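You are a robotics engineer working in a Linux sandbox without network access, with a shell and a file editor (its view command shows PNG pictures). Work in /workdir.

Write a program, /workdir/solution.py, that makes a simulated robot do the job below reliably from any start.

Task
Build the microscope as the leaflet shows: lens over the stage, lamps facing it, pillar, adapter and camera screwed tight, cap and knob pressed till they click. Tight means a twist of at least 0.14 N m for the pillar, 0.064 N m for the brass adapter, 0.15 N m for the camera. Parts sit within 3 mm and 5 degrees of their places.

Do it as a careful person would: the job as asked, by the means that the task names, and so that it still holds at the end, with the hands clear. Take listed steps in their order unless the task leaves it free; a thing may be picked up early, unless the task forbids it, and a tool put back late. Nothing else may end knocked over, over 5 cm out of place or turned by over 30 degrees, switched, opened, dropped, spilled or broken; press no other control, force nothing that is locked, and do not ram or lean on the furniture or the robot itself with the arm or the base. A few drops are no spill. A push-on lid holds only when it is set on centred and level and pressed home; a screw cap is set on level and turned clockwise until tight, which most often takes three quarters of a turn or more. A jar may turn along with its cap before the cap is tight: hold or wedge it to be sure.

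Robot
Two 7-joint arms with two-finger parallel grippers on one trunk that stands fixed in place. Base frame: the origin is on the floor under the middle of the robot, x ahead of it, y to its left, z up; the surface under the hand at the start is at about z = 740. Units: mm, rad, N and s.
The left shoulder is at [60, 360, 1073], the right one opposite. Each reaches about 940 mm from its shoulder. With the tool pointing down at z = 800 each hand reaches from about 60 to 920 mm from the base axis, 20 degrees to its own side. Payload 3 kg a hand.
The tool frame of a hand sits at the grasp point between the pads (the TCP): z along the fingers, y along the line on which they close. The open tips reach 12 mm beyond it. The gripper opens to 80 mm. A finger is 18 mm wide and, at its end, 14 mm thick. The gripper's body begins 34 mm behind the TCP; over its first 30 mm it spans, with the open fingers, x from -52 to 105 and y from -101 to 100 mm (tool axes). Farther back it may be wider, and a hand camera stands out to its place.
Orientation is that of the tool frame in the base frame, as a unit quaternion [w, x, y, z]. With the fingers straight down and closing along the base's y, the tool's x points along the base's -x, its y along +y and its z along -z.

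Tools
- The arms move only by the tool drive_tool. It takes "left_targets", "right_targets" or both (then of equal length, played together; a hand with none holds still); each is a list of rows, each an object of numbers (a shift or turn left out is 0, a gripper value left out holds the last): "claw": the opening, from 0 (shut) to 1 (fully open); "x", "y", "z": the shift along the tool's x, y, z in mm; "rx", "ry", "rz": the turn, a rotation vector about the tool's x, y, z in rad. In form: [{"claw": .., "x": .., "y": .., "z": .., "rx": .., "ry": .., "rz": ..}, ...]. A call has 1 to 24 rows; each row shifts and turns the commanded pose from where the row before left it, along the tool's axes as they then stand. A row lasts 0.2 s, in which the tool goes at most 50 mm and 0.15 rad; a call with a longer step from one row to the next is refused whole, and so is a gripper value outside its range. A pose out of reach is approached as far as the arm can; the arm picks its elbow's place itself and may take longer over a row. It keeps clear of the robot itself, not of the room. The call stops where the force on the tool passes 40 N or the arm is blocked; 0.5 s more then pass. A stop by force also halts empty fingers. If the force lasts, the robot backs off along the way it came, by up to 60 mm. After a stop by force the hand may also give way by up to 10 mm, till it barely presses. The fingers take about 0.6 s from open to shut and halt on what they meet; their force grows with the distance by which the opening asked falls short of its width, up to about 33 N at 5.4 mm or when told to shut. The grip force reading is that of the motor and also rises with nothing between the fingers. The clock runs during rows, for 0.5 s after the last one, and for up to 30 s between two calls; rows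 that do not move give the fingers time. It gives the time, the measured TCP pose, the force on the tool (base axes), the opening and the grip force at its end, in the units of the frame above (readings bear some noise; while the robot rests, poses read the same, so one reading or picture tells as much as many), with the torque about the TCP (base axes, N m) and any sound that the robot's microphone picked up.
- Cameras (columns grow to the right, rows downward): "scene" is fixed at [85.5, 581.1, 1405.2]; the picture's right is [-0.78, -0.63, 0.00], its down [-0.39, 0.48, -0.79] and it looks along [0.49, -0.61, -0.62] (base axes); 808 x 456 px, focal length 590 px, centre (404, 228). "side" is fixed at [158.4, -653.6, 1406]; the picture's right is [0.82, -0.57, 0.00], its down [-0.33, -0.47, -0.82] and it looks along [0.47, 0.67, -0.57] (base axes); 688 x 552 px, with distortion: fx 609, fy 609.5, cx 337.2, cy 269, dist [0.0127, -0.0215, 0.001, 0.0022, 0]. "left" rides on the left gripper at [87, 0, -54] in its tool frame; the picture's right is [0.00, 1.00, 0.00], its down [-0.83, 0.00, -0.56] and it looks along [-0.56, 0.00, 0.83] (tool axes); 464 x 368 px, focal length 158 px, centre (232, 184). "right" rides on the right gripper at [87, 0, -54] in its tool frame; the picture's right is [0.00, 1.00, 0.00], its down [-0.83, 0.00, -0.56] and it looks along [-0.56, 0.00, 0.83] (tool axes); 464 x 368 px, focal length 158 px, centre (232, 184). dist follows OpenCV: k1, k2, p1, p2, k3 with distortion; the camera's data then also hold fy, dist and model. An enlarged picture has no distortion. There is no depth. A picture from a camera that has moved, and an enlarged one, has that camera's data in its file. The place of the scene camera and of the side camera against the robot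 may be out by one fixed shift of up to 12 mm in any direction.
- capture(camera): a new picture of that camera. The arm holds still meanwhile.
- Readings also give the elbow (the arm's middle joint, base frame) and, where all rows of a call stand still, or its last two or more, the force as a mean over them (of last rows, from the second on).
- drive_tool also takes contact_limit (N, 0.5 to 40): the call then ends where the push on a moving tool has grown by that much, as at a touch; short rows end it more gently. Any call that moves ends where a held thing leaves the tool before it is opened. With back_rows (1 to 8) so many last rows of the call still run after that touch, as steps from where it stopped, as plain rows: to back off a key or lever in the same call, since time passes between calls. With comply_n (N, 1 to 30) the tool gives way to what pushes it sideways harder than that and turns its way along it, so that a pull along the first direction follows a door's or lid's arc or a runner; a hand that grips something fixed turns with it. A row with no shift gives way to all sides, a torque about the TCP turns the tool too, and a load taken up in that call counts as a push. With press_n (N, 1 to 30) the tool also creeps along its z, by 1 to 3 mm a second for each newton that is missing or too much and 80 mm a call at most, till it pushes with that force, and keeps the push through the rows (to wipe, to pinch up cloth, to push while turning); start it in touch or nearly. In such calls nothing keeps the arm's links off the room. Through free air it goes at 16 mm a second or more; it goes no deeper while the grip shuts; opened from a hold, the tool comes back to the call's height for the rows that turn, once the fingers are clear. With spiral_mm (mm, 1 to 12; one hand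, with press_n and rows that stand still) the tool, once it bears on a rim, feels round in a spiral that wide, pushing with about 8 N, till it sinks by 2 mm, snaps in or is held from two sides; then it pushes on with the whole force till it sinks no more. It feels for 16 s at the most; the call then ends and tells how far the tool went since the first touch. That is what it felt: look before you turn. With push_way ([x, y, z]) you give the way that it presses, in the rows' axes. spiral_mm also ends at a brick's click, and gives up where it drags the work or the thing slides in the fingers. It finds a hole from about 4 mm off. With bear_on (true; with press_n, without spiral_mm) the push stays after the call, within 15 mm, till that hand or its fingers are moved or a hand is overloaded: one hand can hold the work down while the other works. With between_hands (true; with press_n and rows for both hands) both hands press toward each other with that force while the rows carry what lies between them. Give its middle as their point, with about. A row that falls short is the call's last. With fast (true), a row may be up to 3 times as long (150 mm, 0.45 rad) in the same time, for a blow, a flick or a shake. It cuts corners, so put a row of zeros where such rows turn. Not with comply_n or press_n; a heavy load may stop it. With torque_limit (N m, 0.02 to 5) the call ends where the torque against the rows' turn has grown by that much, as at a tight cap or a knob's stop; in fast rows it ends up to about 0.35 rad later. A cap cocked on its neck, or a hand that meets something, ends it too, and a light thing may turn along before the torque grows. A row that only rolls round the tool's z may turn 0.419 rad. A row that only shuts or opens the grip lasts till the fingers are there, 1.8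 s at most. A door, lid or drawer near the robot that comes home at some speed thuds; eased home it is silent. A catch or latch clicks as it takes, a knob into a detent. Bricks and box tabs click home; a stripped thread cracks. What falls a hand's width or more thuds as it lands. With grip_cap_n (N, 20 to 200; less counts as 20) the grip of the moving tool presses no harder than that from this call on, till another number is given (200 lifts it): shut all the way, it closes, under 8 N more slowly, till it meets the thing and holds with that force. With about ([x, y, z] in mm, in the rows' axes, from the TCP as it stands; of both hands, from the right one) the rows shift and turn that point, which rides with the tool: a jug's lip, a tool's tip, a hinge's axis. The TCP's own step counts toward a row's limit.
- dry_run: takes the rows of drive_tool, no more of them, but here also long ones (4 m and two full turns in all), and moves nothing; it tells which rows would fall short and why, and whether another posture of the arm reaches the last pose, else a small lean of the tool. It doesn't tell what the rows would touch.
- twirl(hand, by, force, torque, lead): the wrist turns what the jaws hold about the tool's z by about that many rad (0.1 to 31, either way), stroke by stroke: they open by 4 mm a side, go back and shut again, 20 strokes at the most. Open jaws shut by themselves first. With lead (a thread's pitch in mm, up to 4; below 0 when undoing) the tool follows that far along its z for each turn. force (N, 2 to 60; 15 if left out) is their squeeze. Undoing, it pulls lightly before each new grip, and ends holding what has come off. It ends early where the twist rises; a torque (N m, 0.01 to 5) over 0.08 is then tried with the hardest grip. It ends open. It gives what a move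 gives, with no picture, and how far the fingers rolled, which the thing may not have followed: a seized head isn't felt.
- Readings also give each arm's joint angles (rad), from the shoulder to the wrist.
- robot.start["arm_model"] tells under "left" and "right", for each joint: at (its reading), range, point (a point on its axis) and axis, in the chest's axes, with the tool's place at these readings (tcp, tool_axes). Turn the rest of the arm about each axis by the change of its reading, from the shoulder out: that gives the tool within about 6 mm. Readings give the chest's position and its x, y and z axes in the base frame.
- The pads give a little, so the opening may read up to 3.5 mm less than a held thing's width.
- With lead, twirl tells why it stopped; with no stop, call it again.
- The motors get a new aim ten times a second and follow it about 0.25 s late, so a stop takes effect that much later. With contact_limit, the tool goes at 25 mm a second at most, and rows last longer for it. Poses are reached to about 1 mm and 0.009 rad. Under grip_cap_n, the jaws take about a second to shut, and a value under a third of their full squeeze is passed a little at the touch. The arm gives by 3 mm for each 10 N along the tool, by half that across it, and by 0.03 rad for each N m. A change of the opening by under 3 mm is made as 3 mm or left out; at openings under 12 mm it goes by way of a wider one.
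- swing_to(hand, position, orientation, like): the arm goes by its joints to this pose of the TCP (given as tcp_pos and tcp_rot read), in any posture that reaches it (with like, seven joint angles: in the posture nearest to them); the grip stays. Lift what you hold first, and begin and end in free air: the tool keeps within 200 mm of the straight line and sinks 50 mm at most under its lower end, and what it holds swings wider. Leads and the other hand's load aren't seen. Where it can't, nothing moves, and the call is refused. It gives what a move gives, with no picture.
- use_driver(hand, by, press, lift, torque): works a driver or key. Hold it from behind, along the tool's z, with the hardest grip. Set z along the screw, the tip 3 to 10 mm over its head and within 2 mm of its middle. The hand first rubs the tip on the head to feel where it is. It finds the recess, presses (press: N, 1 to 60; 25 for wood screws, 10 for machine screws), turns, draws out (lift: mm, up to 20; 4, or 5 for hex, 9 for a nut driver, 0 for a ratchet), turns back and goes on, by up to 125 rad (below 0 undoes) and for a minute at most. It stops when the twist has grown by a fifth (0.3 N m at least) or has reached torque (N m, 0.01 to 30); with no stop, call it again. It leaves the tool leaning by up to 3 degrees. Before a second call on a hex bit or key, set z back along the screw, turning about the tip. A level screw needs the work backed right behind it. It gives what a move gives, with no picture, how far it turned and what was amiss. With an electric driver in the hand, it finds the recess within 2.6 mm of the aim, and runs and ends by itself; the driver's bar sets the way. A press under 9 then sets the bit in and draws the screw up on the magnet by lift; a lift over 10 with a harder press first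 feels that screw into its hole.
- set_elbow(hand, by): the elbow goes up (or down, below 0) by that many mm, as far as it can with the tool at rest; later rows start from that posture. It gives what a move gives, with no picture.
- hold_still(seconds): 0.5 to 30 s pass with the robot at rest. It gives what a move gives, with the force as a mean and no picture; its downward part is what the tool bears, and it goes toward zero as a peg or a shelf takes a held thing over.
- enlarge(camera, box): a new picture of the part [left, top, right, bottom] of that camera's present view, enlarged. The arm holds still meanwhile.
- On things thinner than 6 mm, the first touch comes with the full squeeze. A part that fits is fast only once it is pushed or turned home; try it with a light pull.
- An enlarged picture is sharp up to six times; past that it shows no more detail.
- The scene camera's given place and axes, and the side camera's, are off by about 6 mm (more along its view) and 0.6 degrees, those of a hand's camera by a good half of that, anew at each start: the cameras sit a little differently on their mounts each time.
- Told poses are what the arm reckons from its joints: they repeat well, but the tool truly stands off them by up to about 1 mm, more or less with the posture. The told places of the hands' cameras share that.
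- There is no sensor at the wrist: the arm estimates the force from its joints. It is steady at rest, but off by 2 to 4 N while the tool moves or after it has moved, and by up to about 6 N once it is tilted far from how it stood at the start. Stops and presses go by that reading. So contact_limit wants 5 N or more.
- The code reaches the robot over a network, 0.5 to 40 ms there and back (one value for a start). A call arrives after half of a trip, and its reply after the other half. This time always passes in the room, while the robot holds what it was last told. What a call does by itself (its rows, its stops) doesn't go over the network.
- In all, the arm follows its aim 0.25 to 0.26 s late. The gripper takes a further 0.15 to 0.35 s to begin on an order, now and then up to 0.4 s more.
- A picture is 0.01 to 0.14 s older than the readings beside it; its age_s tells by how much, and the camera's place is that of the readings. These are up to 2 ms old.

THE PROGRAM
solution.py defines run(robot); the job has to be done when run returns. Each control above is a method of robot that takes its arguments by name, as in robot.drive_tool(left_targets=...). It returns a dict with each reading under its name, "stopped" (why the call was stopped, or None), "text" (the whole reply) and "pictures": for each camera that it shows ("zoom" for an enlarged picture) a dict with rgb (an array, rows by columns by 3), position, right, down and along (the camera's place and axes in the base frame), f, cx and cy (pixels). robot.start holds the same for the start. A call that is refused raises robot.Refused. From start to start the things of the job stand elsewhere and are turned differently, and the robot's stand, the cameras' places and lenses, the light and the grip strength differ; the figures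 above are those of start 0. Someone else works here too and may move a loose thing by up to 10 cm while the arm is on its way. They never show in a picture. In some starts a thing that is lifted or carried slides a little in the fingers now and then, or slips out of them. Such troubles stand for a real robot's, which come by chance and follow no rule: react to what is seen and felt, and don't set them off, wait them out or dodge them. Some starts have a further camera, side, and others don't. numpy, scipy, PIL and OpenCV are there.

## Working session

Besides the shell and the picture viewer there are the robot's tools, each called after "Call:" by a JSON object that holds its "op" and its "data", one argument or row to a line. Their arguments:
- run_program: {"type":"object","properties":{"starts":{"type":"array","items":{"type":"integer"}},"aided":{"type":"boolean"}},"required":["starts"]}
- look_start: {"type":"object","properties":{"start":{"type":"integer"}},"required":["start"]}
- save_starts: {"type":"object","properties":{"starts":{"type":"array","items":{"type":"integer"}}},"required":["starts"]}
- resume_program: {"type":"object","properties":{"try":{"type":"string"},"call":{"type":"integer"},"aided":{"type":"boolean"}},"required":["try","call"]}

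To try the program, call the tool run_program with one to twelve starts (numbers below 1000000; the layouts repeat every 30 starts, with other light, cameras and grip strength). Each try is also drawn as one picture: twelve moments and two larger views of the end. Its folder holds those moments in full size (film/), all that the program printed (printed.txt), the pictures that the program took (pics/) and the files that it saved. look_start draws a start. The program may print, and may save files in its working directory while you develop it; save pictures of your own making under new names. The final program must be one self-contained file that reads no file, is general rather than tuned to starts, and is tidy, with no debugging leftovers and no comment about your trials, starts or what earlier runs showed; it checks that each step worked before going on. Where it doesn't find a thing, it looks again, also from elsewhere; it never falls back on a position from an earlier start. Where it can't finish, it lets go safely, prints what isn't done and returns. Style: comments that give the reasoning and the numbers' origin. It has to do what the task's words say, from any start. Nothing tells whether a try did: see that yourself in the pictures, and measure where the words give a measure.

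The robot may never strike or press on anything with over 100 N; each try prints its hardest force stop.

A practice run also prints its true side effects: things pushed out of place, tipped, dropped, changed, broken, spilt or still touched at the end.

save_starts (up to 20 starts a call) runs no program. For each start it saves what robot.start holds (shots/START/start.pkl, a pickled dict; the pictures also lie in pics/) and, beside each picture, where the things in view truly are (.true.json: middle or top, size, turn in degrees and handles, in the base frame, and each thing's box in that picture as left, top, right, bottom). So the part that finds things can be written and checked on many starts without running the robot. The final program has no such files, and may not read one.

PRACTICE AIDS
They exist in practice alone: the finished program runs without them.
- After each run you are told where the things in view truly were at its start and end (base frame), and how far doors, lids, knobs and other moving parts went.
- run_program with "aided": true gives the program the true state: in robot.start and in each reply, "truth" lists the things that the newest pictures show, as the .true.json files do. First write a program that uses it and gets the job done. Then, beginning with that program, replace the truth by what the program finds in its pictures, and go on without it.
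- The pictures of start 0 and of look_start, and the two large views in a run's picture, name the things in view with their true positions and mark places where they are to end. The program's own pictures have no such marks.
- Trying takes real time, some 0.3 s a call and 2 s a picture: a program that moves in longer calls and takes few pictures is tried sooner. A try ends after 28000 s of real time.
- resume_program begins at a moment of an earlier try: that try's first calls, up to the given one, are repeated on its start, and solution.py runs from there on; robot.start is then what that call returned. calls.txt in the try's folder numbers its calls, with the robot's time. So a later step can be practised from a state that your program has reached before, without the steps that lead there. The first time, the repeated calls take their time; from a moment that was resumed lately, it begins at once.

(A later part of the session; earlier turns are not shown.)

```bash
cd /workdir && cat src/h_bench.py src/i_scout.py src/j_grips.py
```

```text
# ----------------------------------------------------------------------------
# Finding things on the bench
# ----------------------------------------------------------------------------

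TABLE_HEIGHT = 740.0  # roughly, from the task; the foot's measured pose takes over once it is found
PART_AREA = ((-185, -390), (285, 400))  # where parts can lie, in the foot's frame
LEAFLET_AREA = ((180, -170), (360, 170))
SURE = 0.5  # share of its edges that a thing meets when it is truly there: right fits meet 0.6 to 1, wrong places 0.3
FAINT = 0.2  # merit under which a part counts as not seen
KIT = [("camera", CAMERA), ("cap", CAP), ("adapter", ADAPTER), ("focus arm", FOCUS_ARM), ("pillar", PILLAR),
       ("disc", DISC), ("lens", LENS), ("sleeve", SLEEVE), ("lamp", LAMP), ("lamp", LAMP), ("knob", KNOB)]


@functools.lru_cache(maxsize=None)
def resting_attitudes(model):
    """On each of its six sides or leaning, as over the board's edge; every 20 degrees."""
    found, leaning = [], [X - 2 * Z, 2 * X - Z] if model.round or len(model.alike) > 1 else []
    for down, yaw in itertools.product([-Z, Z, X, -X, Y, -Y] + leaning, range(0, 360, 20)):
        attitude = turn(Z * yaw * DEG) @ shortest_turn(down, -Z)
        if all(model.twist(attitude, other) > 0.15 for other in found):
            found.append(attitude)
    return found


def square(middle, reach):
    return middle[:2] + reach * np.array([[-1, -1], [1, 1]])


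class Bench:
    """The foot with all that is fixed around it, the leaflet, and the parts."""

    def __init__(self, rig):
        self.rig = rig
        self.foot, self.board, self.table = Thing("foot", FOOT), Thing("board", WORK_BOARD), Thing("table", TABLE)
        self.leaflet = Thing("leaflet", LEAFLET, margin=2.0)
        self.parts = [Thing(name, model) for name, model in KIT]
        self.focus_arm = next(part for part in self.parts if part.model is FOCUS_ARM)
        self.fixed = [self.foot, self.board, self.table, self.leaflet]  # and the parts, once they are built in
        self.unseen = Thing("unseen room", None)
        rig.things += self.fixed + self.parts + [self.unseen]

    def scenery(self, but=()):
        return [thing for thing in self.rig.known(but) if thing in self.fixed + self.parts]

    def loose(self, but=()):
        return self.scenery(but=[*self.fixed, *but])

    def refit(self, thing, views):
        """Measure a thing that is in place anew, as each posture sees it a little off. Only the foot can have been
        pushed far, and it takes along all that is built on it."""
        before = thing.pose
        spread = {FOOT: (2, 2, 0.6, 5e-4, 5e-4, 0.007), PILLAR: (1, 1, 0.6, 0.002, 0.002, 1e-4)}.get(
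            thing.model, (2, 2, 0.8, 0.002, 0.002, 0.03))
        share, _ = fit_edges(thing, views, self.scenery(), spread, (3, 2, *FINE))
        if thing is not self.foot:
            if share < 0.8 * SURE or not thing.model.alike_poses(thing.pose, before, 4):
                thing.pose = before
            return
        if share < SURE + 0.1:
            guesses = [thing.pose] + [before @ pose(way * reach, turn(Z * yaw)) for way in circle(8)
                                      for reach in (7, 15) for yaw in (0, -0.1, 0.1)]
            if self.best_fit(thing, guesses, views, (*spread[:5], 0.03)) < SURE:
                thing.pose = before
        for part in self.built():
            part.pose = thing.pose @ inverse(before) @ part.pose

    def built(self):
        return [part for part in self.parts if part in self.fixed]

    def behind_foot(self, point):
        """Whether a point lies between the pillar's place and the leaflet, where the hand won't fit later."""
        x, y, _ = apply(inverse(self.board.pose), point)
        return x > PILLAR_X + 10 and abs(y) < 140

    def area(self, box):
        """A box in the board's frame as one in the base frame."""
        corners = apply(self.board.pose, [(x, y, 0) for x, _ in box for _, y in box])
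        return np.array([corners.min(0), corners.max(0)])[:, :2]

    def floor(self, points):
        """The height of the table, the board, the pedestal or the foot under each point. Nothing rests on the
        leaflet, whose pictures of the parts would be taken for them, so there the floor is far down."""
        points = points[..., :2] @ np.eye(2, 3) + self.board.pose[2, 3] * Z
        local = apply(inverse(self.board.pose), points)
        height = np.full(local.shape[:-1], TABLE_TOP)
        for solid, top in zip(WORK_BOARD.solids[:2] + FOOT.solids[:1], (BOARD_TOP, BOARD_TOP + 8, 0)):
            local[..., 2] = top - 1
            height[solid.distance(apply(solid.back, local)) < 0] = top
        local = apply(inverse(self.leaflet.pose), points)
        height[(local[..., 0] > -3) & (np.abs(local[..., 1]) < LEAFLET.high[1] + 10)] = -TABLE_HEIGHT
        return height + self.board.pose[2, 3]

    def find_level(self, model, views, box, height, yaws, step):
        """Where a large thing may stand level at a known height, the best pose first."""
        evidence = Evidence(views, [])
        guesses = sweep(evidence, model, [turn(Z * yaw) for yaw in yaws], box,
                        lambda points: np.full(points.shape[:-1], height), step, 6)
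        found = [climb(evidence.judge(model, guess), guess, model.middle, (step, step, 0, 0, 0, 0.05), self.rig.random)
                 for guess in guesses]
        return [at for _, at in sorted(found, key=lambda entry: -entry[0])]

    def find_leaflet(self, views):
        """The leaflet only matters as an obstacle."""
        height = self.board.pose[2, 3] + TABLE_TOP - 1
        guesses = self.find_level(LEAFLET_ON_MAT, views, self.area(LEAFLET_AREA), height, np.arange(-24, 25, 3) * DEG, 8)
        if self.best_fit(self.leaflet, guesses, views, (10, 10, 0.3, 0.0005, 0.0005, 0.04), scale=2.2) < SURE:
            raise Trouble("the leaflet was not found")

    def best_fit(self, thing, guesses, views, spread, scale=1.0, merit=lambda at: 0.0):
        """Fit the thing by its edges from each guess and keep the best; gives the share of its edges that met.
        As edges hold on to whatever lies nearest, the best fits are shaken and fitted again."""
        model, others = thing.model, self.scenery(but=[thing])
        for reaches, keep, shakes in (((5, 3, 1.8), 5, 3), ((4, 2.5, 1.5), 2, 5), ((4, 2.5, 1.5), 3, 0), (FINE, 1, 0)):
            fits = []
            for thing.pose in guesses:
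                fits.append((*fit_edges(thing, views, others, spread, scale * np.array(reaches)), thing.pose))
            usual = np.median([count for _, count, _ in fits]) + 1
            # An edge that is met speaks for a pose as much as one that is missed speaks against it.
            fits.sort(key=lambda fit: (0.5 - fit[0]) * fit[1] / usual - merit(fit[2]))
            best = []
            for _, _, at in fits:
                if len(best) < keep and not any(model.alike_poses(at, other) for other in best):
                    best.append(at)
            guesses = best + [model.changed(at, 0.8 * likely_changes(spread) @ self.rig.random.normal(size=6))
                              for at in best * shakes]
        thing.pose = guesses[0]
        return fits[0][0]

    def candidates(self, part, views, box, count):
        """Where the part may lie within a box, by its colours: (merit, pose), the best first."""
        model, evidence, found = part.model, Evidence(views, self.scenery(but=[part])), []

        def merit(poses):
            points = model.samples[0][::2] @ poses[:, :3, :3].transpose(0, 2, 1) + poses[:, None, :3, 3]
            gap = (points[..., 2] - self.floor(points)).min(1)
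            return judge(poses) - 0.015 * np.maximum(gap - 2, 0) - 0.03 * np.maximum(-gap - 1, 0)

        step, swivel = float(np.clip(model.radius / 7, 4, 8)), min(0.25, 9 / model.radius)
        for guess in sweep(evidence, model, resting_attitudes(model), box, self.floor, step, count):
            judge = evidence.judge(model, guess)
            found.append(climb(merit, guess, model.middle, [4] * 3 + [swivel] * 3, self.rig.random))
        return sorted(found, key=lambda entry: -entry[0])

    def assign(self, parts, views, box):
        """Find the parts in views from afar. A small part's shape fits into a larger one's outline, so whichever
        explains the most goes first, and those that wanted the same place look again."""
        def best(part):
            others, fits = self.scenery(but=[part]), []
            evidence, guesses = Evidence(views, others), [at for _, at in self.candidates(part, views, box, 8)]
            if part.model is PILLAR:  # standing, it mirrors the board and has no colour to be found by
                guesses.append(self.board.pose @ pose(PILLAR_PEG))
            for part.pose in guesses + part.likely:
                showing = [view for view in views if view.inside(view.project(part.middle)[0])] or views[:1]
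                share, _ = fit_edges(part, showing, others, (4, 4, 3, 0.15, 0.15, 0.15), (5, 3, 2, 1.5))
                clash = any(overlap(part, other) > 5 for other in [self.leaflet] + self.loose(but=[part]))
                fits.append((evidence.merit(part.model, part.pose) + share - 0.5 - clash, part.pose))
            part.pose = None
            return max(fits, key=lambda fit: fit[0])

        for part in parts:
            part.pose = None
        waiting = {part: best(part) for part in parts}
        while waiting:
            part = max(waiting, key=lambda p: waiting[p][0] * p.model.radius)
            merit, at = waiting.pop(part)
            if merit > FAINT:
                part.pose, part.margin, part.astray = at, 3.0, False
                for other, (_, wanted) in waiting.items():
                    if part.distance(apply(wanted, other.model.shell), 5).min() < 2:
                        waiting[other] = best(other)

    def pinpoint(self, part, views):
        """Find the part within 25 mm of where it is believed to be. Gives the share of its edges that met.

        Colours hardly tell which way up a stubby part is, so every attitude that they allow is tried."""
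        model, evidence = part.model, Evidence(views, self.scenery(but=[part]))
        found = self.candidates(part, views, square(part.middle, 25), 6)
        guesses = [model.changed(at, np.r_[0, 0, 0, flip * at[:3, 0]])
                   for at in [part.pose] + [at for _, at in found[:3]] for flip in (0, math.pi)]
        top, middle = found[0][0], apply(found[0][1], model.middle)
        tumbled = [pose(middle - a @ model.middle, a) for a in resting_attitudes(model)]
        guesses += [at for at in part.likely if pose_gap(at, part.pose)[0] < 60]
        guesses += [at for at in tumbled if evidence.merit(model, at) > top - (0.5 if at[2, 2] > 0.99 else 0.3)]
        return self.best_fit(part, guesses, views, np.repeat([4, min(0.25, 7 / model.radius)], 3),
                             merit=lambda at: 0.5 * evidence.merit(model, at) + 0.04 * at[2, 2])
# ----------------------------------------------------------------------------
# Where to look
# ----------------------------------------------------------------------------

WORKSPACE = ((400, -250), (800, 300))  # where a foot could stand for both arms to work on it
# Room that may hold something before it has been looked at: parts as high as the pillar, and the leaflet behind them.
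UNSEEN_TABLE = Model([Box((250, 700), (-1000, 1000), (600, 935), MAT), Box((700, 1200), (-1000, 1000), (600, 1015), MAT)])
UNSEEN_BENCH = Model([Box((-200, 215), (-1000, 1000), (-100, 165), MAT),
                      Box((0, 100), (-330, 330), (0, 300), MAT, frame=pose((185, 0, TABLE_TOP), turn(Y * 27 * DEG)))])


def explore(bench, attempt):
    """The first look round: the foot, the cameras' mounts, the leaflet, the parts. Each attempt looks from elsewhere."""
    rig, foot = bench.rig, bench.foot
    for thing in bench.fixed:
        thing.pose = None
    bench.unseen.model, bench.unseen.pose = UNSEEN_TABLE, np.eye(4)
    views = []
    for hand in rig.hands:
        hand.other.park()
        look_from(hand, np.array([580, hand.sign * (60 + 90 * (attempt % 3)), TABLE_HEIGHT]), -0.5 * hand.sign, 0, 520)
        views.append(View(rig.call("capture", camera=hand.side)["pictures"][hand.side], hand))
    at = bench.find_level(FOOT_ON_BOARD, views, WORKSPACE, TABLE_HEIGHT, np.arange(-30, 31, 6) * DEG, 14)[0]
    foot.pose = bench.board.pose = bench.table.pose = bench.unseen.pose = at
    bench.unseen.model = UNSEEN_BENCH

    # The foot seen from all round is the gauge for the cameras, which sit up to 8 mm off their told places.
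    gauge, views = [], []
    for hand in rig.hands[::-1]:
        hand.other.park()
        for yaw, tilt, distance in ((40, 0, 340), (0, 25, 400), (0, -30, 320), (-45, 10, 340), (-95, 0, 340)):
            if not look_from(hand, foot.middle, hand.sign * (yaw + 7 * attempt) * DEG, tilt * DEG, distance):
                continue
            gauge.append(snap(hand, apply(at, FOOT.shell), 25))
            if tilt > 20:  # this one also sees the leaflet
                views.append(snap(hand, apply(at, [(x, y, z) for x, z in ((200, -24), (380, 240)) for y in (-310, 310)]), 0))
        views += scan(bench, hand)
    share, _ = fit_edges(foot, gauge, [], (10, 10, 10, 0.01, 0.01, 0.1), (20, 14, 10, 7, 5, 3, 2, 1.5, 1.2, 1), True)
    if share < SURE:
        raise Trouble("the foot was not found")
    bench.board.pose = bench.table.pose = foot.pose
    bench.find_leaflet(views)
    bench.assign(bench.parts, views, bench.area(PART_AREA))
    bench.unseen.pose = None


def scan(bench, hand):
    """Views of the hand's half of the bench: four cells, each from two sides."""
    cells = [apply(bench.board.pose, (x, hand.sign * y, -10)) for x, y in ((-70, 90), (-70, 270), (145, 270), (145, 90))]
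    return look_over(hand, [(cell, -45) for cell in cells] + [(cell, 25) for cell in cells[::-1]], 105)


def look_over(hand, sights, reach):
    """Steep views of squares of the bench, given as (middle, yaw). The yaw is varied a little, so that no two
    searches see the same."""
    return [snap(hand, middle + reach * np.array([X + Y, X - Y, Y - X, -X - Y]), 0) for middle, yaw in sights
            if look_from(hand, middle, hand.sign * (yaw + hand.rig.random.uniform(-8, 8)) * DEG, -8 * DEG, 340)]


def nearer_hands(rig, point):
    return sorted(rig.hands, key=lambda hand: -hand.sign * point[1])


def search_bench(bench, but=None):
    """Look for all the loose parts, all over the bench."""
    views = []
    for hand in bench.rig.hands:
        hand.other.park()
        views += scan(bench, hand)
    bench.assign([part for part in bench.parts if part not in [*bench.fixed, but]], views, bench.area(PART_AREA))


def search_around(bench, part):
    """Look for a part within 150 mm of where it was last."""
    middle, hand = np.append(part.middle[:2], bench.floor(part.middle)), nearer_hands(bench.rig, part.middle)[0]
    hand.other.park()
    if views := look_over(hand, [(middle, yaw) for yaw in (-70, 0, 60)], 150):
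        bench.assign([part], views, square(middle, 150))


def close_ups(hand, thing, border=18.0, also=None):
    """Near pictures from two sides. Pictures of a second thing from the same places share their errors."""
    hand.other.park()
    views, others = [], []
    for _ in range(2):
        views.append(close_up(hand, thing, views, border))
        if also:
            others.append(snap(hand, apply(also.pose, also.model.shell), 15))
    return (views, others) if also else views


def locate(bench, part):
    """Measure a part's pose from near by. Where it isn't, search for it, farther each time."""
    for searches in range(4):
        if part.pose is not None and not part.astray:
            believed = part.pose
            if bench.pinpoint(part, close_ups(nearer_hands(bench.rig, part.middle)[0], part)) > SURE:
                part.margin = 1.0
                for other in bench.loose(but=[part]):  # what was seen from afar in the same place was a mistake
                    other.astray = overlap(part, other) > 5
                return
            part.pose, part.astray = believed, True
        if searches == 0 and part.pose is not None:
            search_around(bench, part)
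        elif searches < 3:
            search_bench(bench)
    raise Trouble(f"the {part.name} was not found")
# ----------------------------------------------------------------------------
# Grips, and the ways to and from them
# ----------------------------------------------------------------------------

# Where each part can be taken: a point between the pads, the width there, the yaws of the closing line, and the tilts
# with which it can be built in from there. Most parts go in from straight above, so that they can be pressed and
# turned. A lamp only drops in and may be held aslant; the sleeve is held from the side, as the pillar passes through.
ASLANT = range(-75, 76, 15)
BITES = {
    DISC: [((0, 0, 8), 58, [0], [0])],
    KNOB: [((0, 0, 11), 21.7, [0], [0])],
    PILLAR: [((0, 0, 151), 25, [0], [0]), ((0, 0, 95), 25, [0], [])],
    SLEEVE: [((0, 0, 60), 36, [0], [-90, -75, 75, 90]), ((0, 0, 25), 36, [0], [])],
    FOCUS_ARM: [((-PILLAR_X - 23.2 * math.cos(a * DEG), 23.2 * math.sin(a * DEG), 9), 9.6, [90 - a, 270 - a], [0])
                for a in (30, -30)] + [((-36, 0, 16), 52, [0, 180], []), ((0, 0, 20), 42, [0, 180], [])],
    CAP: [((0, 0, 10), 30, [0], [0])],
    LENS: [((0, 0, 63), 50, [0], [0]), ((0, 0, 40), 39.8, [0], []), ((0, 0, 22), 39.8, [0], [])],
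    ADAPTER: [((0, 0, 19), 34, [0], [0]), ((0, 0, 6), 34, [0], [])],
    CAMERA: [((0, 0, 32), 44, [0], [0]), ((0, 0, 19), 44, [0], [])],
    LAMP: [((0, 0, 50), 17.5, [0, 180], ASLANT), ((0, 0, 23), 17.5, [0, 90, 180, 270], ASLANT)]}
LENGTHWISE = {LAMP: 61}  # end to end, for when it lies with its side against something
LEAST_ROOM = 0.8  # between the open fingers and anything else; they have to reach to a millimetre from the ground
STEEPEST = 80 * DEG  # beyond this lean of the tool the wrist meets the table


class Grip:
    """A way to hold a part: the tool's pose in the part's frame."""

    def __init__(self, tool, width, tilt=0, cost=0.0, builds=False):
        self.tool, self.width, self.tilt, self.cost, self.builds = tool, width, tilt, cost, builds


@functools.lru_cache(maxsize=None)
def grips(model):
    """Each bite with the tool tilted every 15 degrees about the closing line, and drawn back by up to 10 mm."""
    found, bites = [], [(pose(point), *rest) for point, *rest in BITES[model]]
    if model in LENGTHWISE:
        bites.append((pose(LENGTHWISE[model] / 2 * Z, ACROSS), LENGTHWISE[model], [0, 180], []))
    for frame, width, yaws, building in bites:
        _, hand, wanted = hand_shape(round(width + 2))
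        for yaw, tilt, back in itertools.product(yaws, range(-165, 181, 15), (0, 2.5, 5, 7.5, 10)):
            tool = frame @ pose(rotation=tool_axes(yaw * DEG, tilt * DEG)) @ pose(-back * Z)
            if (model.distance(apply(tool, hand)) - wanted).min() > 0:
                found.append(Grip(tool, width, tilt, 0.04 * abs(back - 4), tilt in building))
    return found


def twins(model, at):
    """The poses that can't be told from this one; a round part's first has its y level, for fingers to close along."""
    spins = [0.0]
    if model.round:
        spins = heading(at[2]) * (abs(at[2, 2]) < 0.99) + np.arange(0, 360, 15) * DEG
    return [at @ pose(model.middle, turn(Z * spin) @ same) @ pose(-model.middle) for same in model.alike for spin in spins]


class Dock:
    """A hand at a part. Its straight ways, with open fingers and with the part, end at a (pose, posture) in free air."""

    def __init__(self, hand, at, grip, opening, posture, empty, loaded, cost):
        self.hand, self.at, self.grip, self.opening, self.posture, self.cost = hand, at, grip, opening, posture, cost
        self.empty, self.loaded = [way and (way[0][-1], way[1][-1]) for way in (empty, loaded)]


def find_dock(hand, part, at, grip, lift=True, also=()):
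    """The dock for a part at a pose, or None if there is no room or no reach. The other hand is taken to be away."""
    tool, things = at @ grip.tool, hand.rig.known(but=[part]) + list(also)
    if any(np.less(pose_gap(tool, failed), (12, 0.4)).all() for failed in hand.mishaps):
        return None
    for spare in (14, 8):
        opening = min(grip.width + spare, FULL_OPENING)
        room, higher = hand.room([tool, shifted(tool, 8 * Z)], things, opening)
        if room >= LEAST_ROOM:
            break
    if room < LEAST_ROOM or hand.room([tool], things, grip.width)[0] < LEAST_ROOM:
        return None
    with_part = things + [Thing(part.name, part.model, at)]
    up = at[:3, 2] if at[2, 2] > math.cos(5 * DEG) else Z  # a seat may lean a little
    for posture in hand.arm.solve([tool])[0]:
        if hand.arm_room([posture], things)[0] < 0:
            continue
        empty = (hand.way_out(tool, posture, -tool[:3, 2], with_part, opening)
                 or hand.way_out(tool, posture, Z, with_part, opening))
        loaded = empty and lift and hand.way_out(tool, posture, up, things, grip.width, (part.model, inverse(grip.tool)))
        if empty and (loaded or not lift):
            # The ground is always near, so the room to the sides is judged a little higher up.
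            cost = hand.arm.strain(posture) + 0.25 * max(0, 9 - higher) + 0.1 * (14 - spare)
            return Dock(hand, at, grip, opening, posture, empty, loaded, cost)
    return None


def docks(hand, part, options, wanted=lambda grip: True, lift=True, steepest=STEEPEST):
    """The docks for options (pose, grip, cost), the best first; each is worked out only when its turn may have come."""
    queue = []
    for i, (at, grip, cost) in enumerate(options):
        axes = at[:3, :3] @ grip.tool[:3, :3]
        if -axes[2, 2] > math.cos(steepest):
            queue.append((cost + grip.cost + 0.8 * math.acos(min(1, -axes[2, 2])) + 0.2 * (1 - axes[1, 1]), i, None))
    heapq.heapify(queue)
    while queue:
        cost, i, dock = heapq.heappop(queue)
        if dock:
            yield dock
        elif wanted(options[i][1]):
            dock = find_dock(hand, part, *options[i][:2], lift)
            if dock:
                heapq.heappush(queue, (cost + max(0, dock.cost - 0.15), i, dock))


def pick_ups(hand, part, at, wanted=lambda grip: True, **limits):
    options = [(twin, grip, 0) for twin in twins(part.model, at) for grip in grips(part.model)]
    return docks(hand, part, options, wanted, **limits)
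```

```bash
cd /workdir && cat src/k_handle.py src/l_steps.py
```

```text
# ----------------------------------------------------------------------------
# Taking, putting down and handing over
# ----------------------------------------------------------------------------

TOUCH = 8.0  # N; the force reading is off by up to 4 N while the arm moves
GIVE = 0.4   # mm by which arm, pads and microscope give for each newton of push


def glance(bench, hand, part, shift, twist):
    """Measure anew, from where the hand stands, a part that may be off by that much. Gives whether it was there."""
    hand.rig.rest()
    view, before = snap(hand, apply(part.pose, part.model.shell), 20), part.pose
    share, _ = fit_edges(part, [view], bench.scenery(), np.repeat([shift, twist], 3), (2 * shift + 1, 2, *FINE))
    if share < 0.8 * SURE:
        part.pose = before
    return share >= 0.8 * SURE


def approach(bench, part, dock):
    """Bring the fingers to the part, after a last look: it may have been moved while the arm was on its way."""
    hand = dock.hand
    hand.back_off()
    hand.grip(dock.opening)
    hand.mishaps.append(dock.at @ dock.grip.tool)  # till it has gone well
    hand.travel(*dock.empty)
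    if not glance(bench, hand, part, 1.2, min(0.02, 0.6 / part.model.radius)):
        raise Trouble(f"the {part.name} is not where it was")
    if hand.other.held is part:
        hand.other.hold = inverse(hand.other.pose) @ part.pose
    tool = part.pose @ dock.grip.tool
    hand.move(shifted(dock.empty[0], (tool - dock.at @ dock.grip.tool)[:3, 3]))
    hand.move(tool, contact_limit=TOUCH)
    if pose_gap(hand.pose, tool)[0] > 3:
        if not hand.other.held:  # another part may have been moved here
            search_bench(bench, but=part)
        raise Trouble(f"the fingers met something on their way to the {part.name}")


def take(bench, part, dock):
    hand, giver = dock.hand, dock.hand.other
    part.pose = dock.at
    if giver.held is part:
        giver.hold = inverse(giver.pose) @ part.pose
    approach(bench, part, dock)
    # The closing pads draw the part to their middle.
    hold = inverse(hand.pose) @ part.pose
    hold[1, 3] -= apply(hold, dock.grip.tool[:3, 3])[1]
    hand.shut_on(dock.grip.width)
    if not -4.5 < hand.width - dock.grip.width < 2:  # the pads give by up to 3.5 mm
        hand.grip(dock.opening)
        raise Trouble(f"the fingers closed on something other than the {part.name}")
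    hand.held, hand.hold, hand.dock, giver.held = part, hold, dock, None
    hand.mishaps.pop()


def lift(hand):
    hand.move(shifted(hand.aim, 10 * Z), step=5)
    hand.move(shifted(hand.aim, (hand.dock.loaded[0][2, 3] - hand.aim[2, 3]) * Z), step=25)


def check_hold(bench, hand):
    """Measure how the part lies in the fingers. Gives whether it has slid so far that the grip is another one.

    Between the pads it is freest to slide along them and to pivot about the closing line."""
    part, tool, dock = hand.held, hand.pose, hand.dock
    model, expected = part.model, part.pose
    lever = part.middle - tool[:3, 3]
    shifts = [np.r_[axis * size, 0, 0, 0] for axis, size in zip(tool[:3, :3].T, (2, 1, 2))]
    turns = [np.r_[np.cross(axis, lever), axis] * size for axis, size in zip(tool[:3, :3].T, (0.02, 0.05, 0.02))]
    spread = np.transpose(shifts + turns)
    hand.rig.rest()
    views = [snap(hand, apply(expected, model.shell), 20)]
    share, _ = fit_edges(part, views, bench.scenery(), spread, (4, 2.5, *FINE))
    if share < SURE + 0.2:
        guesses = [tool @ pose(slide, turn(Y * angle * DEG)) @ hand.hold
                   for angle in range(-72, 73, 8) for slide in (0 * Z, 7 * Z, 7 * X, -7 * X)]
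        views.append(snap(hand, apply(expected, model.shell), 20 + 0.5 * model.radius))
        share = bench.best_fit(part, [part.pose] + guesses, views, spread)
    if share < (0.8 if model.alike_poses(part.pose, expected, 3, 0.06) else 1.05) * SURE:
        part.pose = expected
        raise Trouble(f"it doesn't show how the {part.name} lies in the fingers")
    hand.hold = inverse(tool) @ part.pose
    if model.alike_poses(hand.hold, inverse(dock.grip.tool), 3.5, 0.06):
        return False
    builds = dock.grip.builds and model.twist(hand.hold[:3, :3], dock.grip.tool[:3, :3].T) < 15 * DEG
    dock.grip = Grip(inverse(hand.hold), dock.grip.width, builds=builds)
    return True


def carry(hand, options):
    """Bring the held part over the best of the options for a dock."""
    hand.other.park()
    dock = next(docks(hand, hand.held, options), None)
    if not dock:
        raise Trouble(f"there is no way to put the {hand.held.name} in its place")
    hand.dock = dock
    hand.mishaps.append(dock.at @ dock.grip.tool)
    hand.travel(*dock.loaded)
    hand.mishaps.pop()
    return dock


def push(hand, axis, force):
    """Press against the axis by position; press_n would leave the robot's aim at a depth that it doesn't tell.
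    The arm bends aside under the push and would shove the foot, so its aim gives way to that, by 0.3 mm a newton."""
    hand.move(hand.aim, linger=2)
    unloaded, start, across = hand.read("mean force"), hand.pose, np.eye(3) - np.outer(axis, axis)
    for _ in range(6):
        felt = hand.read("mean force") - unloaded
        missing, aside = force - felt @ axis, across @ (0.3 * felt - (hand.pose - start)[:3, 3])
        if missing < 3 and np.linalg.norm(aside) < 1.2:
            break
        hand.move(shifted(hand.aim, 0.8 * aside - axis * GIVE * np.clip(missing, 0, 12)), linger=3)


def release_seated(hand, opening):
    """Open the fingers on a part that is on its mate. A lens that is free to rock in its ring as they open may
    kick, which undoes the threads, so the optics are pressed flat on the ring till then."""
    eased, rocks = hand.aim, hand.held and hand.held.model in OPTICS
    if rocks:
        with contextlib.suppress(Bump):
            push(hand, -eased[:3, 2], 1.5 * TOUCH)
    hand.release(opening)
    if rocks:
        hand.move(eased)


def let_go(hand, release=Hand.release):
    hand.move(hand.pose, linger=1)  # aiming at where it stands eases the arm
    release(hand, hand.dock.opening)
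    hand.back_off(-hand.aim[:3, 2])


def put_down(hand, spots):
    """Rest the held part at one of the (pose, cost), feeling for the ground."""
    dock = carry(hand, [(at, hand.dock.grip, cost) for at, cost in spots])
    tool = dock.at @ inverse(hand.hold)
    if not hand.move(shifted(tool, 8 * Z), step=5, contact_limit=TOUCH):
        hand.move(shifted(tool, -3 * Z), step=2, contact_limit=0.75 * TOUCH)
    let_go(hand)


def free_spots(bench, part, down=-Z):
    """Poses with that side down on the bare board, at any yaw clear of other things; near and roomy ones first."""
    model, attitude = part.model, shortest_turn(down, -Z)
    shell = (model.shell - model.middle) @ attitude.T
    radius, base = np.linalg.norm(shell[:, :2], axis=1).max(), attitude @ model.middle + shell[:, 2].min() * Z
    grid = np.array([(x, y, BOARD_TOP) for x in range(-110, 141, 18) for y in range(-288, 289, 18)])
    middles = apply(bench.board.pose, grid)
    level = np.abs(bench.floor(middles[:, None] + circle(16) * (radius + 3)) - middles[:, 2:]).max(1) < 1
    # Lifted a little, points tell the room to the sides wherever something is nearer than the board under them.
    rings = np.linspace(0, radius + 40, 14)
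    probes = middles[:, None, None] + rings[:, None, None] * circle(24) + 7 * Z
    blocked = np.min([thing.distance(probes, 10) for thing in bench.rig.known(but=[part])], axis=0).min(2) < 6
    room = np.where(blocked, rings, rings[-1]).min(1) - radius
    costs = (np.linalg.norm(middles - part.middle, axis=1) + 6 * (40 - room)
             + 100 * ((grid[:, 0] > 60) & (np.abs(grid[:, 1]) < 180)))  # beside the pillar the hand has little room
    return [pose(middles[i] - base, attitude) for i in np.argsort(costs)
            if level[i] and room[i] > 5 and not bench.behind_foot(middles[i])]


def spun(model, at, cost=0.0):
    """The pose turned about the upright through the part's middle, every 30 degrees, as spots to put it down at."""
    return [(model.changed(at, np.r_[np.zeros(5), yaw * DEG]), cost) for yaw in range(0, 360, 30)]


def lay_aside(bench, hand, clear_of=None):
    """Put the held part down in a free place: upright if it stands, else on a side, else as it hangs in the fingers.
    If it was in another part's way, it goes farther from that than the hand is wide."""
    part, spots = hand.held, []
    sides = [Y, -Y, -X] if part.model is LAMP else [-Z] if part.model is FOCUS_ARM else [-Z, X, -X]
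    hand.back_off()
    for rank, down in enumerate(sides + [-part.pose[2, :3]]):
        free = [at for at in free_spots(bench, part, down)
                if not clear_of or np.linalg.norm(at[:3, 3] - clear_of.middle) > 170]
        for i, at in enumerate(free[:16]):
            spots += spun(part.model, at, 1.5 * min(rank, 1) + 3 * (rank == len(sides)) + 0.05 * i)
    put_down(hand, spots)


def find_drag(bench, part):
    """A dock for the fingertips on top of a part that lies too close to others to be gripped, and the shortest level
    shift after which it could be. As dragging is rough, the shift goes a little farther."""
    model, at, things = part.model, part.pose, bench.rig.known(but=[part])
    shell = apply(at, model.shell)
    offs = np.linalg.norm((shell - part.middle)[:, :2], axis=1)
    top = np.append(part.middle[:2], shell[offs < offs.min() + 12, 2].max() + TIP + 3)
    presses = [(at, Grip(inverse(at) @ pose(top, tool_axes(yaw * DEG)), 0), 0) for yaw in range(-90, 91, 30)]
    for length, way, hand in itertools.product((8, 20, 40, 65, 100), circle(12), nearer_hands(bench.rig, top)):
        shift = way * (length + 15)
        path = np.array([shifted(at, share * shift) for share in np.linspace(0, 1, 12)])
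        room = room_left(model.shell + 3 * at[2, :3], 0.0, path, things)  # lifted, so that the ground doesn't count
        x, y, _ = apply(inverse(bench.table.pose), top + shift)
        on_table = min(x - TABLE.low[0], TABLE.high[1] - y) > model.radius
        if room.min() < min(room[0], 1.5) - 0.5 or not on_table:
            continue
        if next(pick_ups(hand, part, shifted(at, way * length), steepest=20 * DEG), None):
            for dock in docks(hand, part, presses, lift=False):
                tools = path @ dock.grip.tool
                postures = hand.arm.follow(dock.posture, tools)
                if postures is not None and min(hand.room(tools, things, 0).min(), hand.arm_room(postures, things).min()) > 1:
                    return dock, shift
    return None


def drag(bench, part, dock, shift):
    """The pads grip better than the board does, so a part that they press on slides along with them."""
    hand, dock.opening = dock.hand, 0
    hand.other.park()
    approach(bench, part, dock)
    hand.move(shifted(hand.aim, -8 * Z), step=2, contact_limit=0.75 * TOUCH)
    hand.move(shifted(hand.aim, -GIVE * TOUCH * Z))
    hand.move(shifted(hand.aim, shift), step=3, contact_limit=2 * TOUCH)
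    hand.aim, part.pose = hand.pose, shifted(part.pose, shift)
    hand.back_off()
    hand.grip(FULL_OPENING)


def fits_beside(grip, other):
    """Whether two hands can hold a part with these grips, and open."""
    shapes = [hand_shape(round(g.width + 10)) for g in (grip, other)]
    between = inverse(grip.tool) @ other.tool
    return all((model.distance(apply(t, points)) - wanted).min() > 3
               for (model, _, _), (_, points, wanted), t in zip(shapes, shapes[::-1], (between, inverse(between))))


def find_meeting(bench, giver, part, grip, other):
    """Docks for both hands at a part in the air. The tools form a V, low over the board in case the part falls."""
    taker, things = giver.other, bench.rig.known(but=[part])
    across = unit(grip.tool[:3, 2] - other.tool[:3, 2])
    down = unit(grip.tool[:3, 2] + other.tool[:3, 2] - 0.01 * np.cross(across, np.cross(across, grip.tool[:3, 0])))
    level = (np.column_stack([giver.sign * X, -giver.sign * Y, -Z]) @ np.array([np.cross(across, down), across, down]))
    options = np.array(list(itertools.product((-70, 10), (-200, -100, 0, 100), (130, 190, 250, 310),
                                              (0, -0.3, 0.3), (0, -0.5, -1.0, 0.4), (0, -0.4, 0.4))))
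    places = apply(bench.board.pose, options[:, :3])
    costs = options[:, 2] / 150 + np.abs(places[:, 1]) / 200 + np.abs(options[:, 3:]).sum(1) * 0.6
    order = np.argsort(costs)[:500]
    rotations = Rotation.from_rotvec(options[order, 3:]).as_matrix() @ level
    ats = np.array([pose(place - rotation @ part.model.middle, rotation) for place, rotation in zip(places[order], rotations)])
    found = []
    for batch in np.array_split(np.arange(len(ats)), 5):
        for hand, g in ((taker, other), (giver, grip)):
            batch = batch[hand.room(ats[batch] @ g.tool, things, g.width + 14, (part.model, inverse(g.tool))) >= FREE_AIR + 3]
            postures = dict(zip(batch, hand.arm.solve(ats[batch] @ g.tool)))
            batch = batch[[bool(postures[i]) for i in batch]]
        for i in batch:
            at = ats[i]
            taking = find_dock(taker, part, at, other, False, giver.body(at @ grip.tool, postures[i][0], grip.width))
            giving = taking and find_dock(giver, part, at, grip, False,
                                          taker.body(at @ other.tool, taking.posture, other.width))
            if giving:
                strain = giver.arm.strain(giving.posture) + taker.arm.strain(taking.posture)
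                found.append((costs[order[i]] + strain, giving, taking))
            if len(found) == 6:
                break
        if found:
            return min(found, key=lambda entry: entry[0])[1:]
    return None


def hand_over(bench, giving, taking):
    giver, part = giving.hand, giving.hand.held
    giver.travel(giving.at @ giving.grip.tool, giving.posture)
    if check_hold(bench, giver):
        raise Trouble(f"the {part.name} has slid in the fingers")
    giver.move(giving.at @ inverse(giver.hold))
    take(bench, part, taking)
    giver.release(giving.opening)
    giver.move(shifted(giver.aim, (giving.empty[0] - giving.at @ giving.grip.tool)[:3, 3]), step=20)
    giver.park()
# ----------------------------------------------------------------------------
# The leaflet's steps
# ----------------------------------------------------------------------------

RIDERS = (FOCUS_ARM, *OPTICS)  # the focus arm swings freely about the pillar, and the optics with it
SLIDES = {SLEEVE: (0, 10, 20, 30), LAMP: (0, 3, 6)}  # heights over the seat at which these may be left to slide home


class Step:
    """A part and its seat in the frame of its mate. Entry is the height over the seat at which the two first meet.

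    Click is the force that presses the part home. A thread is (length, turns, push, twist): the part is turned with
    that push till the twist has grown by that much."""

    def __init__(self, part, mate, seat, entry, click=None, thread=None):
        self.part, self.mate, self.offset, self.entry, self.click, self.thread = part, mate, seat, entry, click, thread
        self.free = part.model.round or bool(thread)  # it may sit at any yaw
        self.fast = False  # it has clicked or come tight
        self.turned = 0.0  # how far it has been screwed on

    @property
    def seat(self):
        return self.mate.pose @ self.offset

    def seat_near(self, at):
        """The seat, turned to the yaw of the given pose if that is free."""
        seat = self.seat
        return pose(seat[:3, 3], shortest_turn(at[:3, 2], seat[:3, 2]) @ at[:3, :3]) if self.free else seat

    def likely(self):
        """The poses in which the part may be found on its mate."""
        yaws = [0] if self.part.model.round else range(-45, 46, 9)
        return [self.seat @ pose(rotation=turn(Z * yaw * DEG)) for yaw in yaws]

    def places(self, grip):
        """Options for docks at the seat. On the focus arm the pads close across the arm, so that they centre it."""
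        model, seat = self.part.model, self.seat
        yaws = range(0, 360, 15) if self.free else [0]
        if self.free and model in RIDERS:
            yaws = 90 - heading(grip.tool[:3, 1]) / DEG + np.array([0, 180])
        return [(seat @ pose(height * Z, turn(Z * yaw * DEG)), grip, 0.4 * i)
                for yaw in yaws for i, height in enumerate(SLIDES.get(model, [0])) if grip.builds]

    def misfit(self):
        """How the part lies to its seat: off the axis, above it, and the angle. The focus arm's swing is left out."""
        model, seat = self.part.model, self.seat
        off = max((inverse(seat) @ twin for twin in twins(model, self.part.pose)), key=lambda t: t[2, 2])
        angle = angle_between(off[:3, 2], Z) if self.free or model is FOCUS_ARM else pose_gap(np.eye(4), off)[1]
        shift = apply(off, model.middle * Z) - model.middle * Z
        return math.hypot(shift[0], shift[1]), shift[2], angle

    def engaged(self):
        """Whether the part is on its mate, if perhaps not home."""
        aside, above, angle = self.misfit()
        return aside < 3 + self.part.model.radius * angle / 2 and -3 < above < min(self.entry - 2, 30) and angle < 8 * DEG


def leaflet_steps(bench):
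    """The leaflet's order. The seats follow from the parts' sizes, the threads' turns from their length and pitch.

    The lens turns in its ring unless it is pushed down, by 0.011 N m for each newton: 27 N hold it against
    0.3 N m, twice what the camera needs, and beyond that it slips, which spares the threads."""
    foot, part = bench.foot, {p.name: p for p in bench.parts}
    lamps = sorted((p for p in bench.parts if p.model is LAMP), key=lambda p: 0 if p.pose is None else -p.middle[1])
    pillar = part["pillar"]
    return [Step(part["disc"], foot, pose(-4.7 * Z), 4.7),
            *[Step(lamp, foot, pose((0, side * SOCKET_Y, 1.5), turn(-side * 90 * DEG * Z)), 13.5)
              for lamp, side in zip(lamps, (1, -1))],
            Step(part["knob"], foot, pose((*SHAFT, 2)), 9, click=18),
            Step(pillar, foot, pose((PILLAR_X, 0, 4)), 11.6, thread=(6, 4, 8, 0.3)),
            Step(part["sleeve"], pillar, np.eye(4), 178),
            Step(part["focus arm"], pillar, pose(70 * Z), 108),
            Step(part["cap"], pillar, pose(170 * Z), 8, click=20),
            Step(part["lens"], part["focus arm"], pose((-PILLAR_X, 0, RING_TOP - 55)), 55),
            Step(part["adapter"], part["lens"], pose(67 * Z), 6, thread=(2, 3, 27, 0.18)),
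            Step(part["camera"], part["adapter"], pose(30 * Z), 6, thread=(2, 3, 27, 0.18))]
```

```bash
cd /workdir && cat src/m_fetch.py src/n_insert.py
```

```text
# ----------------------------------------------------------------------------
# Getting a part into a grip from which it can be built in
# ----------------------------------------------------------------------------

def pick_up(bench, part, dock):
    dock.hand.other.park()
    take(bench, part, dock)
    lift(dock.hand)
    check_hold(bench, dock.hand)
    return dock.hand


def with_either_hand(bench, part, way):
    """The first plan that the way gives for a hand, the nearer hand first."""
    return next(filter(None, map(way, nearer_hands(bench.rig, part.middle))), None)


def any_pick_up(bench, part):
    return with_either_hand(bench, part, lambda hand: next(pick_ups(hand, part, part.pose, steepest=60 * DEG), None))


def in_the_way(bench, part):
    """The loose neighbours without any one of which the part could be picked up."""
    for other in sorted(bench.loose(but=[part]), key=lambda p: np.linalg.norm(p.middle - part.middle)):
        if np.linalg.norm(other.middle - part.middle) < 200:
            other.astray = True
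            freed, other.astray = any_pick_up(bench, part), False
            if freed:
                yield other


def make_room(bench, part):
    """Lift the part to a freer place; else a neighbour; else drag it. Gives whether there was a way."""
    if dock := any_pick_up(bench, part):
        lay_aside(bench, pick_up(bench, part, dock))
        return True
    for neighbour in in_the_way(bench, part):
        locate(bench, neighbour)
        if dock := any_pick_up(bench, neighbour):
            lay_aside(bench, pick_up(bench, neighbour, dock), clear_of=part)
            return True
    if plan := find_drag(bench, part):
        drag(bench, part, *plan)
    return bool(plan)


def clear_behind_foot(bench):
    """Move the parts that the pillar would shut in, the larger ones first while there is most room for them."""
    for part in sorted(bench.parts, key=lambda p: -p.model.radius):
        if part not in bench.fixed and part.model is not PILLAR and (part.pose is None or bench.behind_foot(part.middle)):
            locate(bench, part)
            if bench.behind_foot(part.middle) and make_room(bench, part):
                locate(bench, part)


def fetch(bench, step):
    """Take the part with a grip from which it can be built in: at once if it lies well, else after standing it
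    upright on the board, else by passing it to the other hand, if need be after making room for one of these.
    Gives the hand that has it."""
    part, model = step.part, step.part.model

    @functools.lru_cache(maxsize=None)
    def builds(hand, grip):
        return grip.builds and any(find_dock(hand, part, at, grip) for at, _, _ in step.places(grip)
                                   if (at @ grip.tool)[2, 2] < -math.cos(STEEPEST))

    def at_once(hand, at):
        return next(pick_ups(hand, part, at, functools.partial(builds, hand)), None)

    def by_standing(hand):
        spots = (spot for spot in free_spots(bench, part)[:40] if at_once(hand, spot) or at_once(hand.other, spot))
        picks = pick_ups(hand, part, part.pose, lambda grip: abs(grip.tilt) <= 60)
        picks = list({dock.grip: dock for dock in list(itertools.islice(picks, 8))[::-1]}.values())[::-1]
        for spot in itertools.islice(spots, 8 if picks else 0):
            for dock in picks:
                if next(docks(hand, part, [(at, dock.grip, 0) for at, _ in spun(model, spot)]), None):
                    return dock, spun(model, spot)

    @functools.lru_cache(maxsize=None)
    def partners(hand, tilt, grip):
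        """The best grips for the other hand to take over with, tilted that far at most."""
        if grip.width == LENGTHWISE.get(model):
            return []
        spins = [pose(rotation=turn(Z * yaw * DEG)) for yaw in (range(0, 360, 90) if step.free else [0])]
        owns = sorted((g for g in grips(model) if g.builds and abs(g.tilt) <= tilt), key=lambda g: g.cost + abs(g.tilt) / 60)
        found = ((spin, own) for own in owns for spin in spins
                 if fits_beside(grip, Grip(spin @ own.tool, own.width)) and builds(hand.other, own))
        return list(itertools.islice(found, 3))

    def by_passing(tilt, hand):
        picks = pick_ups(hand, part, part.pose, functools.partial(partners, hand, tilt), steepest=35 * DEG)
        for dock in itertools.islice(picks, 5):
            for spin, own in partners(hand, tilt, dock.grip):
                if meeting := find_meeting(bench, hand, part, dock.grip, Grip(spin @ own.tool, own.width)):
                    meeting[1].at, meeting[1].grip = meeting[1].at @ spin, own
                    return dock, meeting

    first = functools.partial(with_either_hand, bench, part)
    for _ in range(6):
        if dock := first(lambda hand: at_once(hand, part.pose)):
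            return pick_up(bench, part, dock)
        if model is not LAMP and (plan := first(by_standing)):  # a lamp would have to balance on its plug
            put_down(pick_up(bench, part, plan[0]), plan[1])
        elif plan := first(functools.partial(by_passing, 0)) or first(functools.partial(by_passing, 90)):
            hand = pick_up(bench, part, plan[0])
            hand_over(bench, *plan[1])
            return hand.other
        elif not make_room(bench, part):
            break
        locate(bench, part)
    raise no_way(bench, part)


def no_way(bench, part):
    """With nothing else left, the ways that have failed get another chance."""
    for hand in bench.rig.hands:
        hand.mishaps.clear()
    return Trouble(f"there is no way to take the {part.name}")


def regrip(bench, step):
    """Take a part that is on its mate already, to press or turn it home."""
    for hand in nearer_hands(bench.rig, step.part.middle):
        for dock in pick_ups(hand, step.part, step.part.pose, lambda grip: grip.builds, lift=False):
            hand.other.park()
            take(bench, step.part, dock)
            return hand
    raise no_way(bench, step.part)
# ----------------------------------------------------------------------------
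# Putting a part in, pressing it and screwing it tight
# ----------------------------------------------------------------------------

HOVER = 14.0  # how far over its mate a part is held while both are measured
SHORT = 20 * DEG  # a stroke that ends sooner has met the twist at once


def seat_in_sight(bench, hand, step):
    """The seat as the hand's camera shows it. One view of a small part serves for this moment only."""
    mate, known = step.mate, step.mate.pose
    bench.refit(mate, [snap(hand, apply(step.seat, circle(8) * 15 + step.entry * Z), 35)])
    seat = step.seat_near(step.part.pose)
    if mate is not bench.foot:
        mate.pose = known
    return seat


def insert(bench, hand, step):
    """Line the held part up over its mate by sight, and lower it by feel.

    The focus arm pivots in the pads under about 5 N at its collar, so it can't feel for the pillar; new tries aim
    a little to either side instead. Its collar goes first, by most of its play: friction then frees it, while the
    other way round it would lock."""
    part = step.part
    for aside in (0, 0, 1, -1, 0):
        over = pose((step.entry + HOVER) * Z)
        if part.model is FOCUS_ARM:
            over = over @ pose(aside * Y, turn(Y * 1.5 * DEG))
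        dock = carry(hand, step.places(hand.dock.grip))
        if check_hold(bench, hand):
            continue
        depth = step.thread[0] if step.thread else (inverse(step.seat) @ dock.at)[2, 3]
        hand.move(step.seat_near(dock.at) @ over @ inverse(hand.hold))
        if step.thread:  # begin with a long stroke, so that the thread has caught before the fingers open
            hand.follow(arc(hand, part.pose, stroke_ends(hand, dock.at)[1]))
        for _ in range(3):
            if slid := check_hold(bench, hand):
                break
            seat = seat_in_sight(bench, hand, step)
            error, _ = pose_gap(part.pose, seat @ over)
            hand.move(seat @ over @ inverse(hand.hold))
            if error < 3:
                break
        if not slid and lower(hand, step, seat, depth):
            return
        hand.back_off()
    raise Trouble(f"the {part.name} does not go in")


def lower(hand, step, seat, depth):
    """Lower the part till it is that high over its seat, or till it clicks. Where it bears on a rim, feel for the
    hole. Gives whether it got there."""
    axis, clicks = seat[:3, 2], hand.rig.clicks

    def there():
        step.fast |= bool(step.click) and hand.rig.clicks > clicks
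        off = (inverse(seat) @ step.part.pose)[:3, 3]
        return step.fast if step.click else -3 < off[2] - depth < 2 and math.hypot(off[0], off[1]) < 5

    for force in (step.click or TOUCH) + np.array([0, 5, 0]):
        # Aim a little too deep, so that the touch ends the move, unless the fingers would meet something there.
        drop = (inverse(seat) @ hand.aim @ hand.hold)[2, 3] - depth + (0 if step.part.model in SLIDES else 2.5)
        hand.move(shifted(hand.aim, -axis * drop), step=4, contact_limit=TOUCH)
        if there() or step.part.model is FOCUS_ARM:
            break
        if not hand.drive([{}] * 3, hand.pose, press_n=float(force), spiral_mm=4,
                          push_way=(-axis @ hand.aim[:3, :3]).tolist()):
            # With no stop the robot goes on aiming as deep as it pressed.
            hand.move(shifted(hand.aim, axis * GIVE * force), linger=2)
            hand.aim = hand.pose
        if there():
            break
    return there()


def arc(hand, frame, angle, advance=0.0):
    """The tool's path as it turns about a frame's z (anticlockwise) and sinks along it."""
    count = max(1, math.ceil(abs(angle) / ROW_TURN))
    return [frame @ pose(-Z * advance * share, turn(Z * angle * share)) @ inverse(frame) @ hand.aim
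            for share in np.arange(1, count + 1) / count]


def turning_opening(hand):
    """The camera's corners need the full opening to pass between the fingers."""
    return hand.dock.grip.width + 10 if hand.held.model.round else FULL_OPENING


def stroke_ends(hand, at):
    """How far the hand is to turn about the part's axis, clockwise (below 0) and back. On the focus arm the pads
    have to open and shut more across the arm than along it, or they would send it swinging."""
    things, grip, model, ends = hand.rig.known(but=[hand.held]), hand.dock.grip, hand.held.model, []
    facing = wrap(heading((at @ grip.tool)[:3, 1]) - math.pi / 2, math.pi) if model in RIDERS else 0
    for way in (-1, 1):
        span = (45 if model in RIDERS else 90) * DEG - way * facing
        angles, q = way * np.linspace(0, max(span, 0), 10), hand.posture
        tools = [at @ pose(rotation=turn(Z * angle)) @ grip.tool for angle in angles]
        room = np.minimum(*[hand.room(tools, things, width) for width in (turning_opening(hand), grip.width)])
        ends.append(0.0)
        for angle, tool, gap in zip(angles, tools, room):
            q = hand.arm.follow(q, [tool]) if gap > 3 else None
            if q is None or hand.arm_room(q, things)[0] < 5 or not hand.arm.low[6] + 0.1 < q[0, 6] < hand.arm.high[6] - 0.1:
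                break
            q, ends[-1] = q[0], angle
    return ends


def screw(bench, hand, step):
    """Turn the part on in light strokes till the thread's turns are done, and then tight in short, firm ones.

    The torque reading is rough: one stroke in seven stops without cause, and one in three misses the twist. So the
    signs are counted. Three early stops show the thread's end as well as the number of turns does, and two more,
    from firm strokes, that it is tight."""
    part, (length, turns, force, twist) = step.part, step.thread
    frame = pose(part.pose[:3, 3], step.seat_near(part.pose)[:3, :3])
    axis, whole = frame[:3, 2], turns * 2 * math.pi
    low, high = stroke_ends(hand, frame)
    if high - low < 2 * SHORT:
        raise Trouble(f"there is no room to turn the {part.name}")
    held, yaw, signs, most = inverse(frame) @ hand.pose, 0.0, 0, max(step.turned, whole) + whole
    while signs < 5:
        if step.turned > most:
            raise Trouble(f"the {part.name} does not come tight")
        if yaw - low < SHORT:
            frame, yaw = grip_anew(bench, hand, frame, yaw, low, high)
            held = hand.dock.grip.tool
        signs = max(signs, 3 * (step.turned > whole + 0.5))
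        firm, stop = signs >= 3, None
        with contextlib.suppress(Bump):  # the push and the jolt of a stroke may add up to the robot's limit
            if firm:
                push(hand, axis, force)
            else:
                hand.move(shifted(hand.aim, -axis * GIVE * 5))
            stroke = min(yaw - low, 2 * SHORT if firm else math.pi)
            pivot = pose((hand.aim @ inverse(held))[:3, 3], frame[:3, :3])  # the arm's bend doesn't turn along
            stop = hand.follow(arc(hand, pivot, -stroke, length * stroke / whole), torque_limit=twist if firm else 0.3)
        now = inverse(frame) @ hand.pose @ inverse(held)
        done = wrap(yaw - heading(now[:3, 0]) - 2) + 2
        if stop is not None:
            signs = signs + (firm or done < SHORT) if stop else max(signs - 1, 0)
        if step.turned < whole:
            frame = shifted(frame, -axis * length * done / whole)
        yaw, step.turned = yaw - done, step.turned + max(done, 0.05)
        with contextlib.suppress(Bump):  # unloaded and back on the axis, but no higher than the pads have slid down
            hand.move(frame @ pose(min(now[2, 3], 0) * Z, turn(Z * yaw)) @ held, linger=1)
    step.fast = True


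def grip_anew(bench, hand, frame, yaw, low, high):
    """Let go at that yaw about the frame's z, turn back and take hold again. Gives the new frame and yaw.

    Once let go, a part on the focus arm may swing aside and spin, and the open fingers would sweep it away. So the
    hand goes over it first, and brings it back afterward. Along the arm, only the whole foot can have shifted."""
    part, grip, drift = hand.held, hand.dock.grip, np.zeros(3)
    release_seated(hand, turning_opening(hand))
    if part.model in RIDERS:
        sight_rider(bench, hand, part)
        drift = frame[:3, :2] @ apply(inverse(frame), part.middle)[:2]
        drift *= np.linalg.norm(drift) > 1.5  # less is within the error of one view
    faces = heading((inverse(frame) @ part.pose)[:3, 0])
    start = high if part.model.round else low + SHORT + (faces - low - SHORT) % (math.pi / 2)
    there, turned = shifted(frame, drift), pose(rotation=turn(Z * start)) @ grip.tool
    if drift.any():
        hand.move(shifted(hand.aim, drift))
    hand.follow(arc(hand, there, start - yaw))
    hand.move(there @ turned)
    hand.shut_on(grip.width)
    if not -4.5 < hand.width - grip.width < 3:
        raise Trouble(f"the fingers missed the {part.name}")
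    hand.held, hand.hold = part, inverse(grip.tool)
    if drift.any():
        along = bench.foot.pose[:3, 0]
        frame = shifted(frame, along * (drift @ along))
        hand.move(frame @ turned, step=2)
    return frame, start


def sight_rider(bench, hand, part):
    """Measure a part on the focus arm between the open fingers; the lamps stop it within 15 mm to either side."""
    hand.rig.rest()
    model, before, spread = part.model, part.pose, (2.5, 2.5, 1.5, 0.02, 0.02, 0.06)
    views = [snap(hand, apply(before, model.shell), 25)]
    if fit_edges(part, views, bench.scenery(), spread, (6, 2, *FINE))[0] < SURE + 0.15:
        guesses = [model.changed(before, np.r_[bench.foot.pose[:3, 1] * aside, before[:3, 2] * yaw * DEG])
                   for aside in range(-15, 16, 5) for yaw in ([0] if model.round else range(-45, 45, 15))]
        if bench.best_fit(part, [part.pose] + guesses, views, spread) < 0.8 * SURE:
            part.pose = before
            raise Trouble(f"the {part.name} has swung out of the fingers")
```

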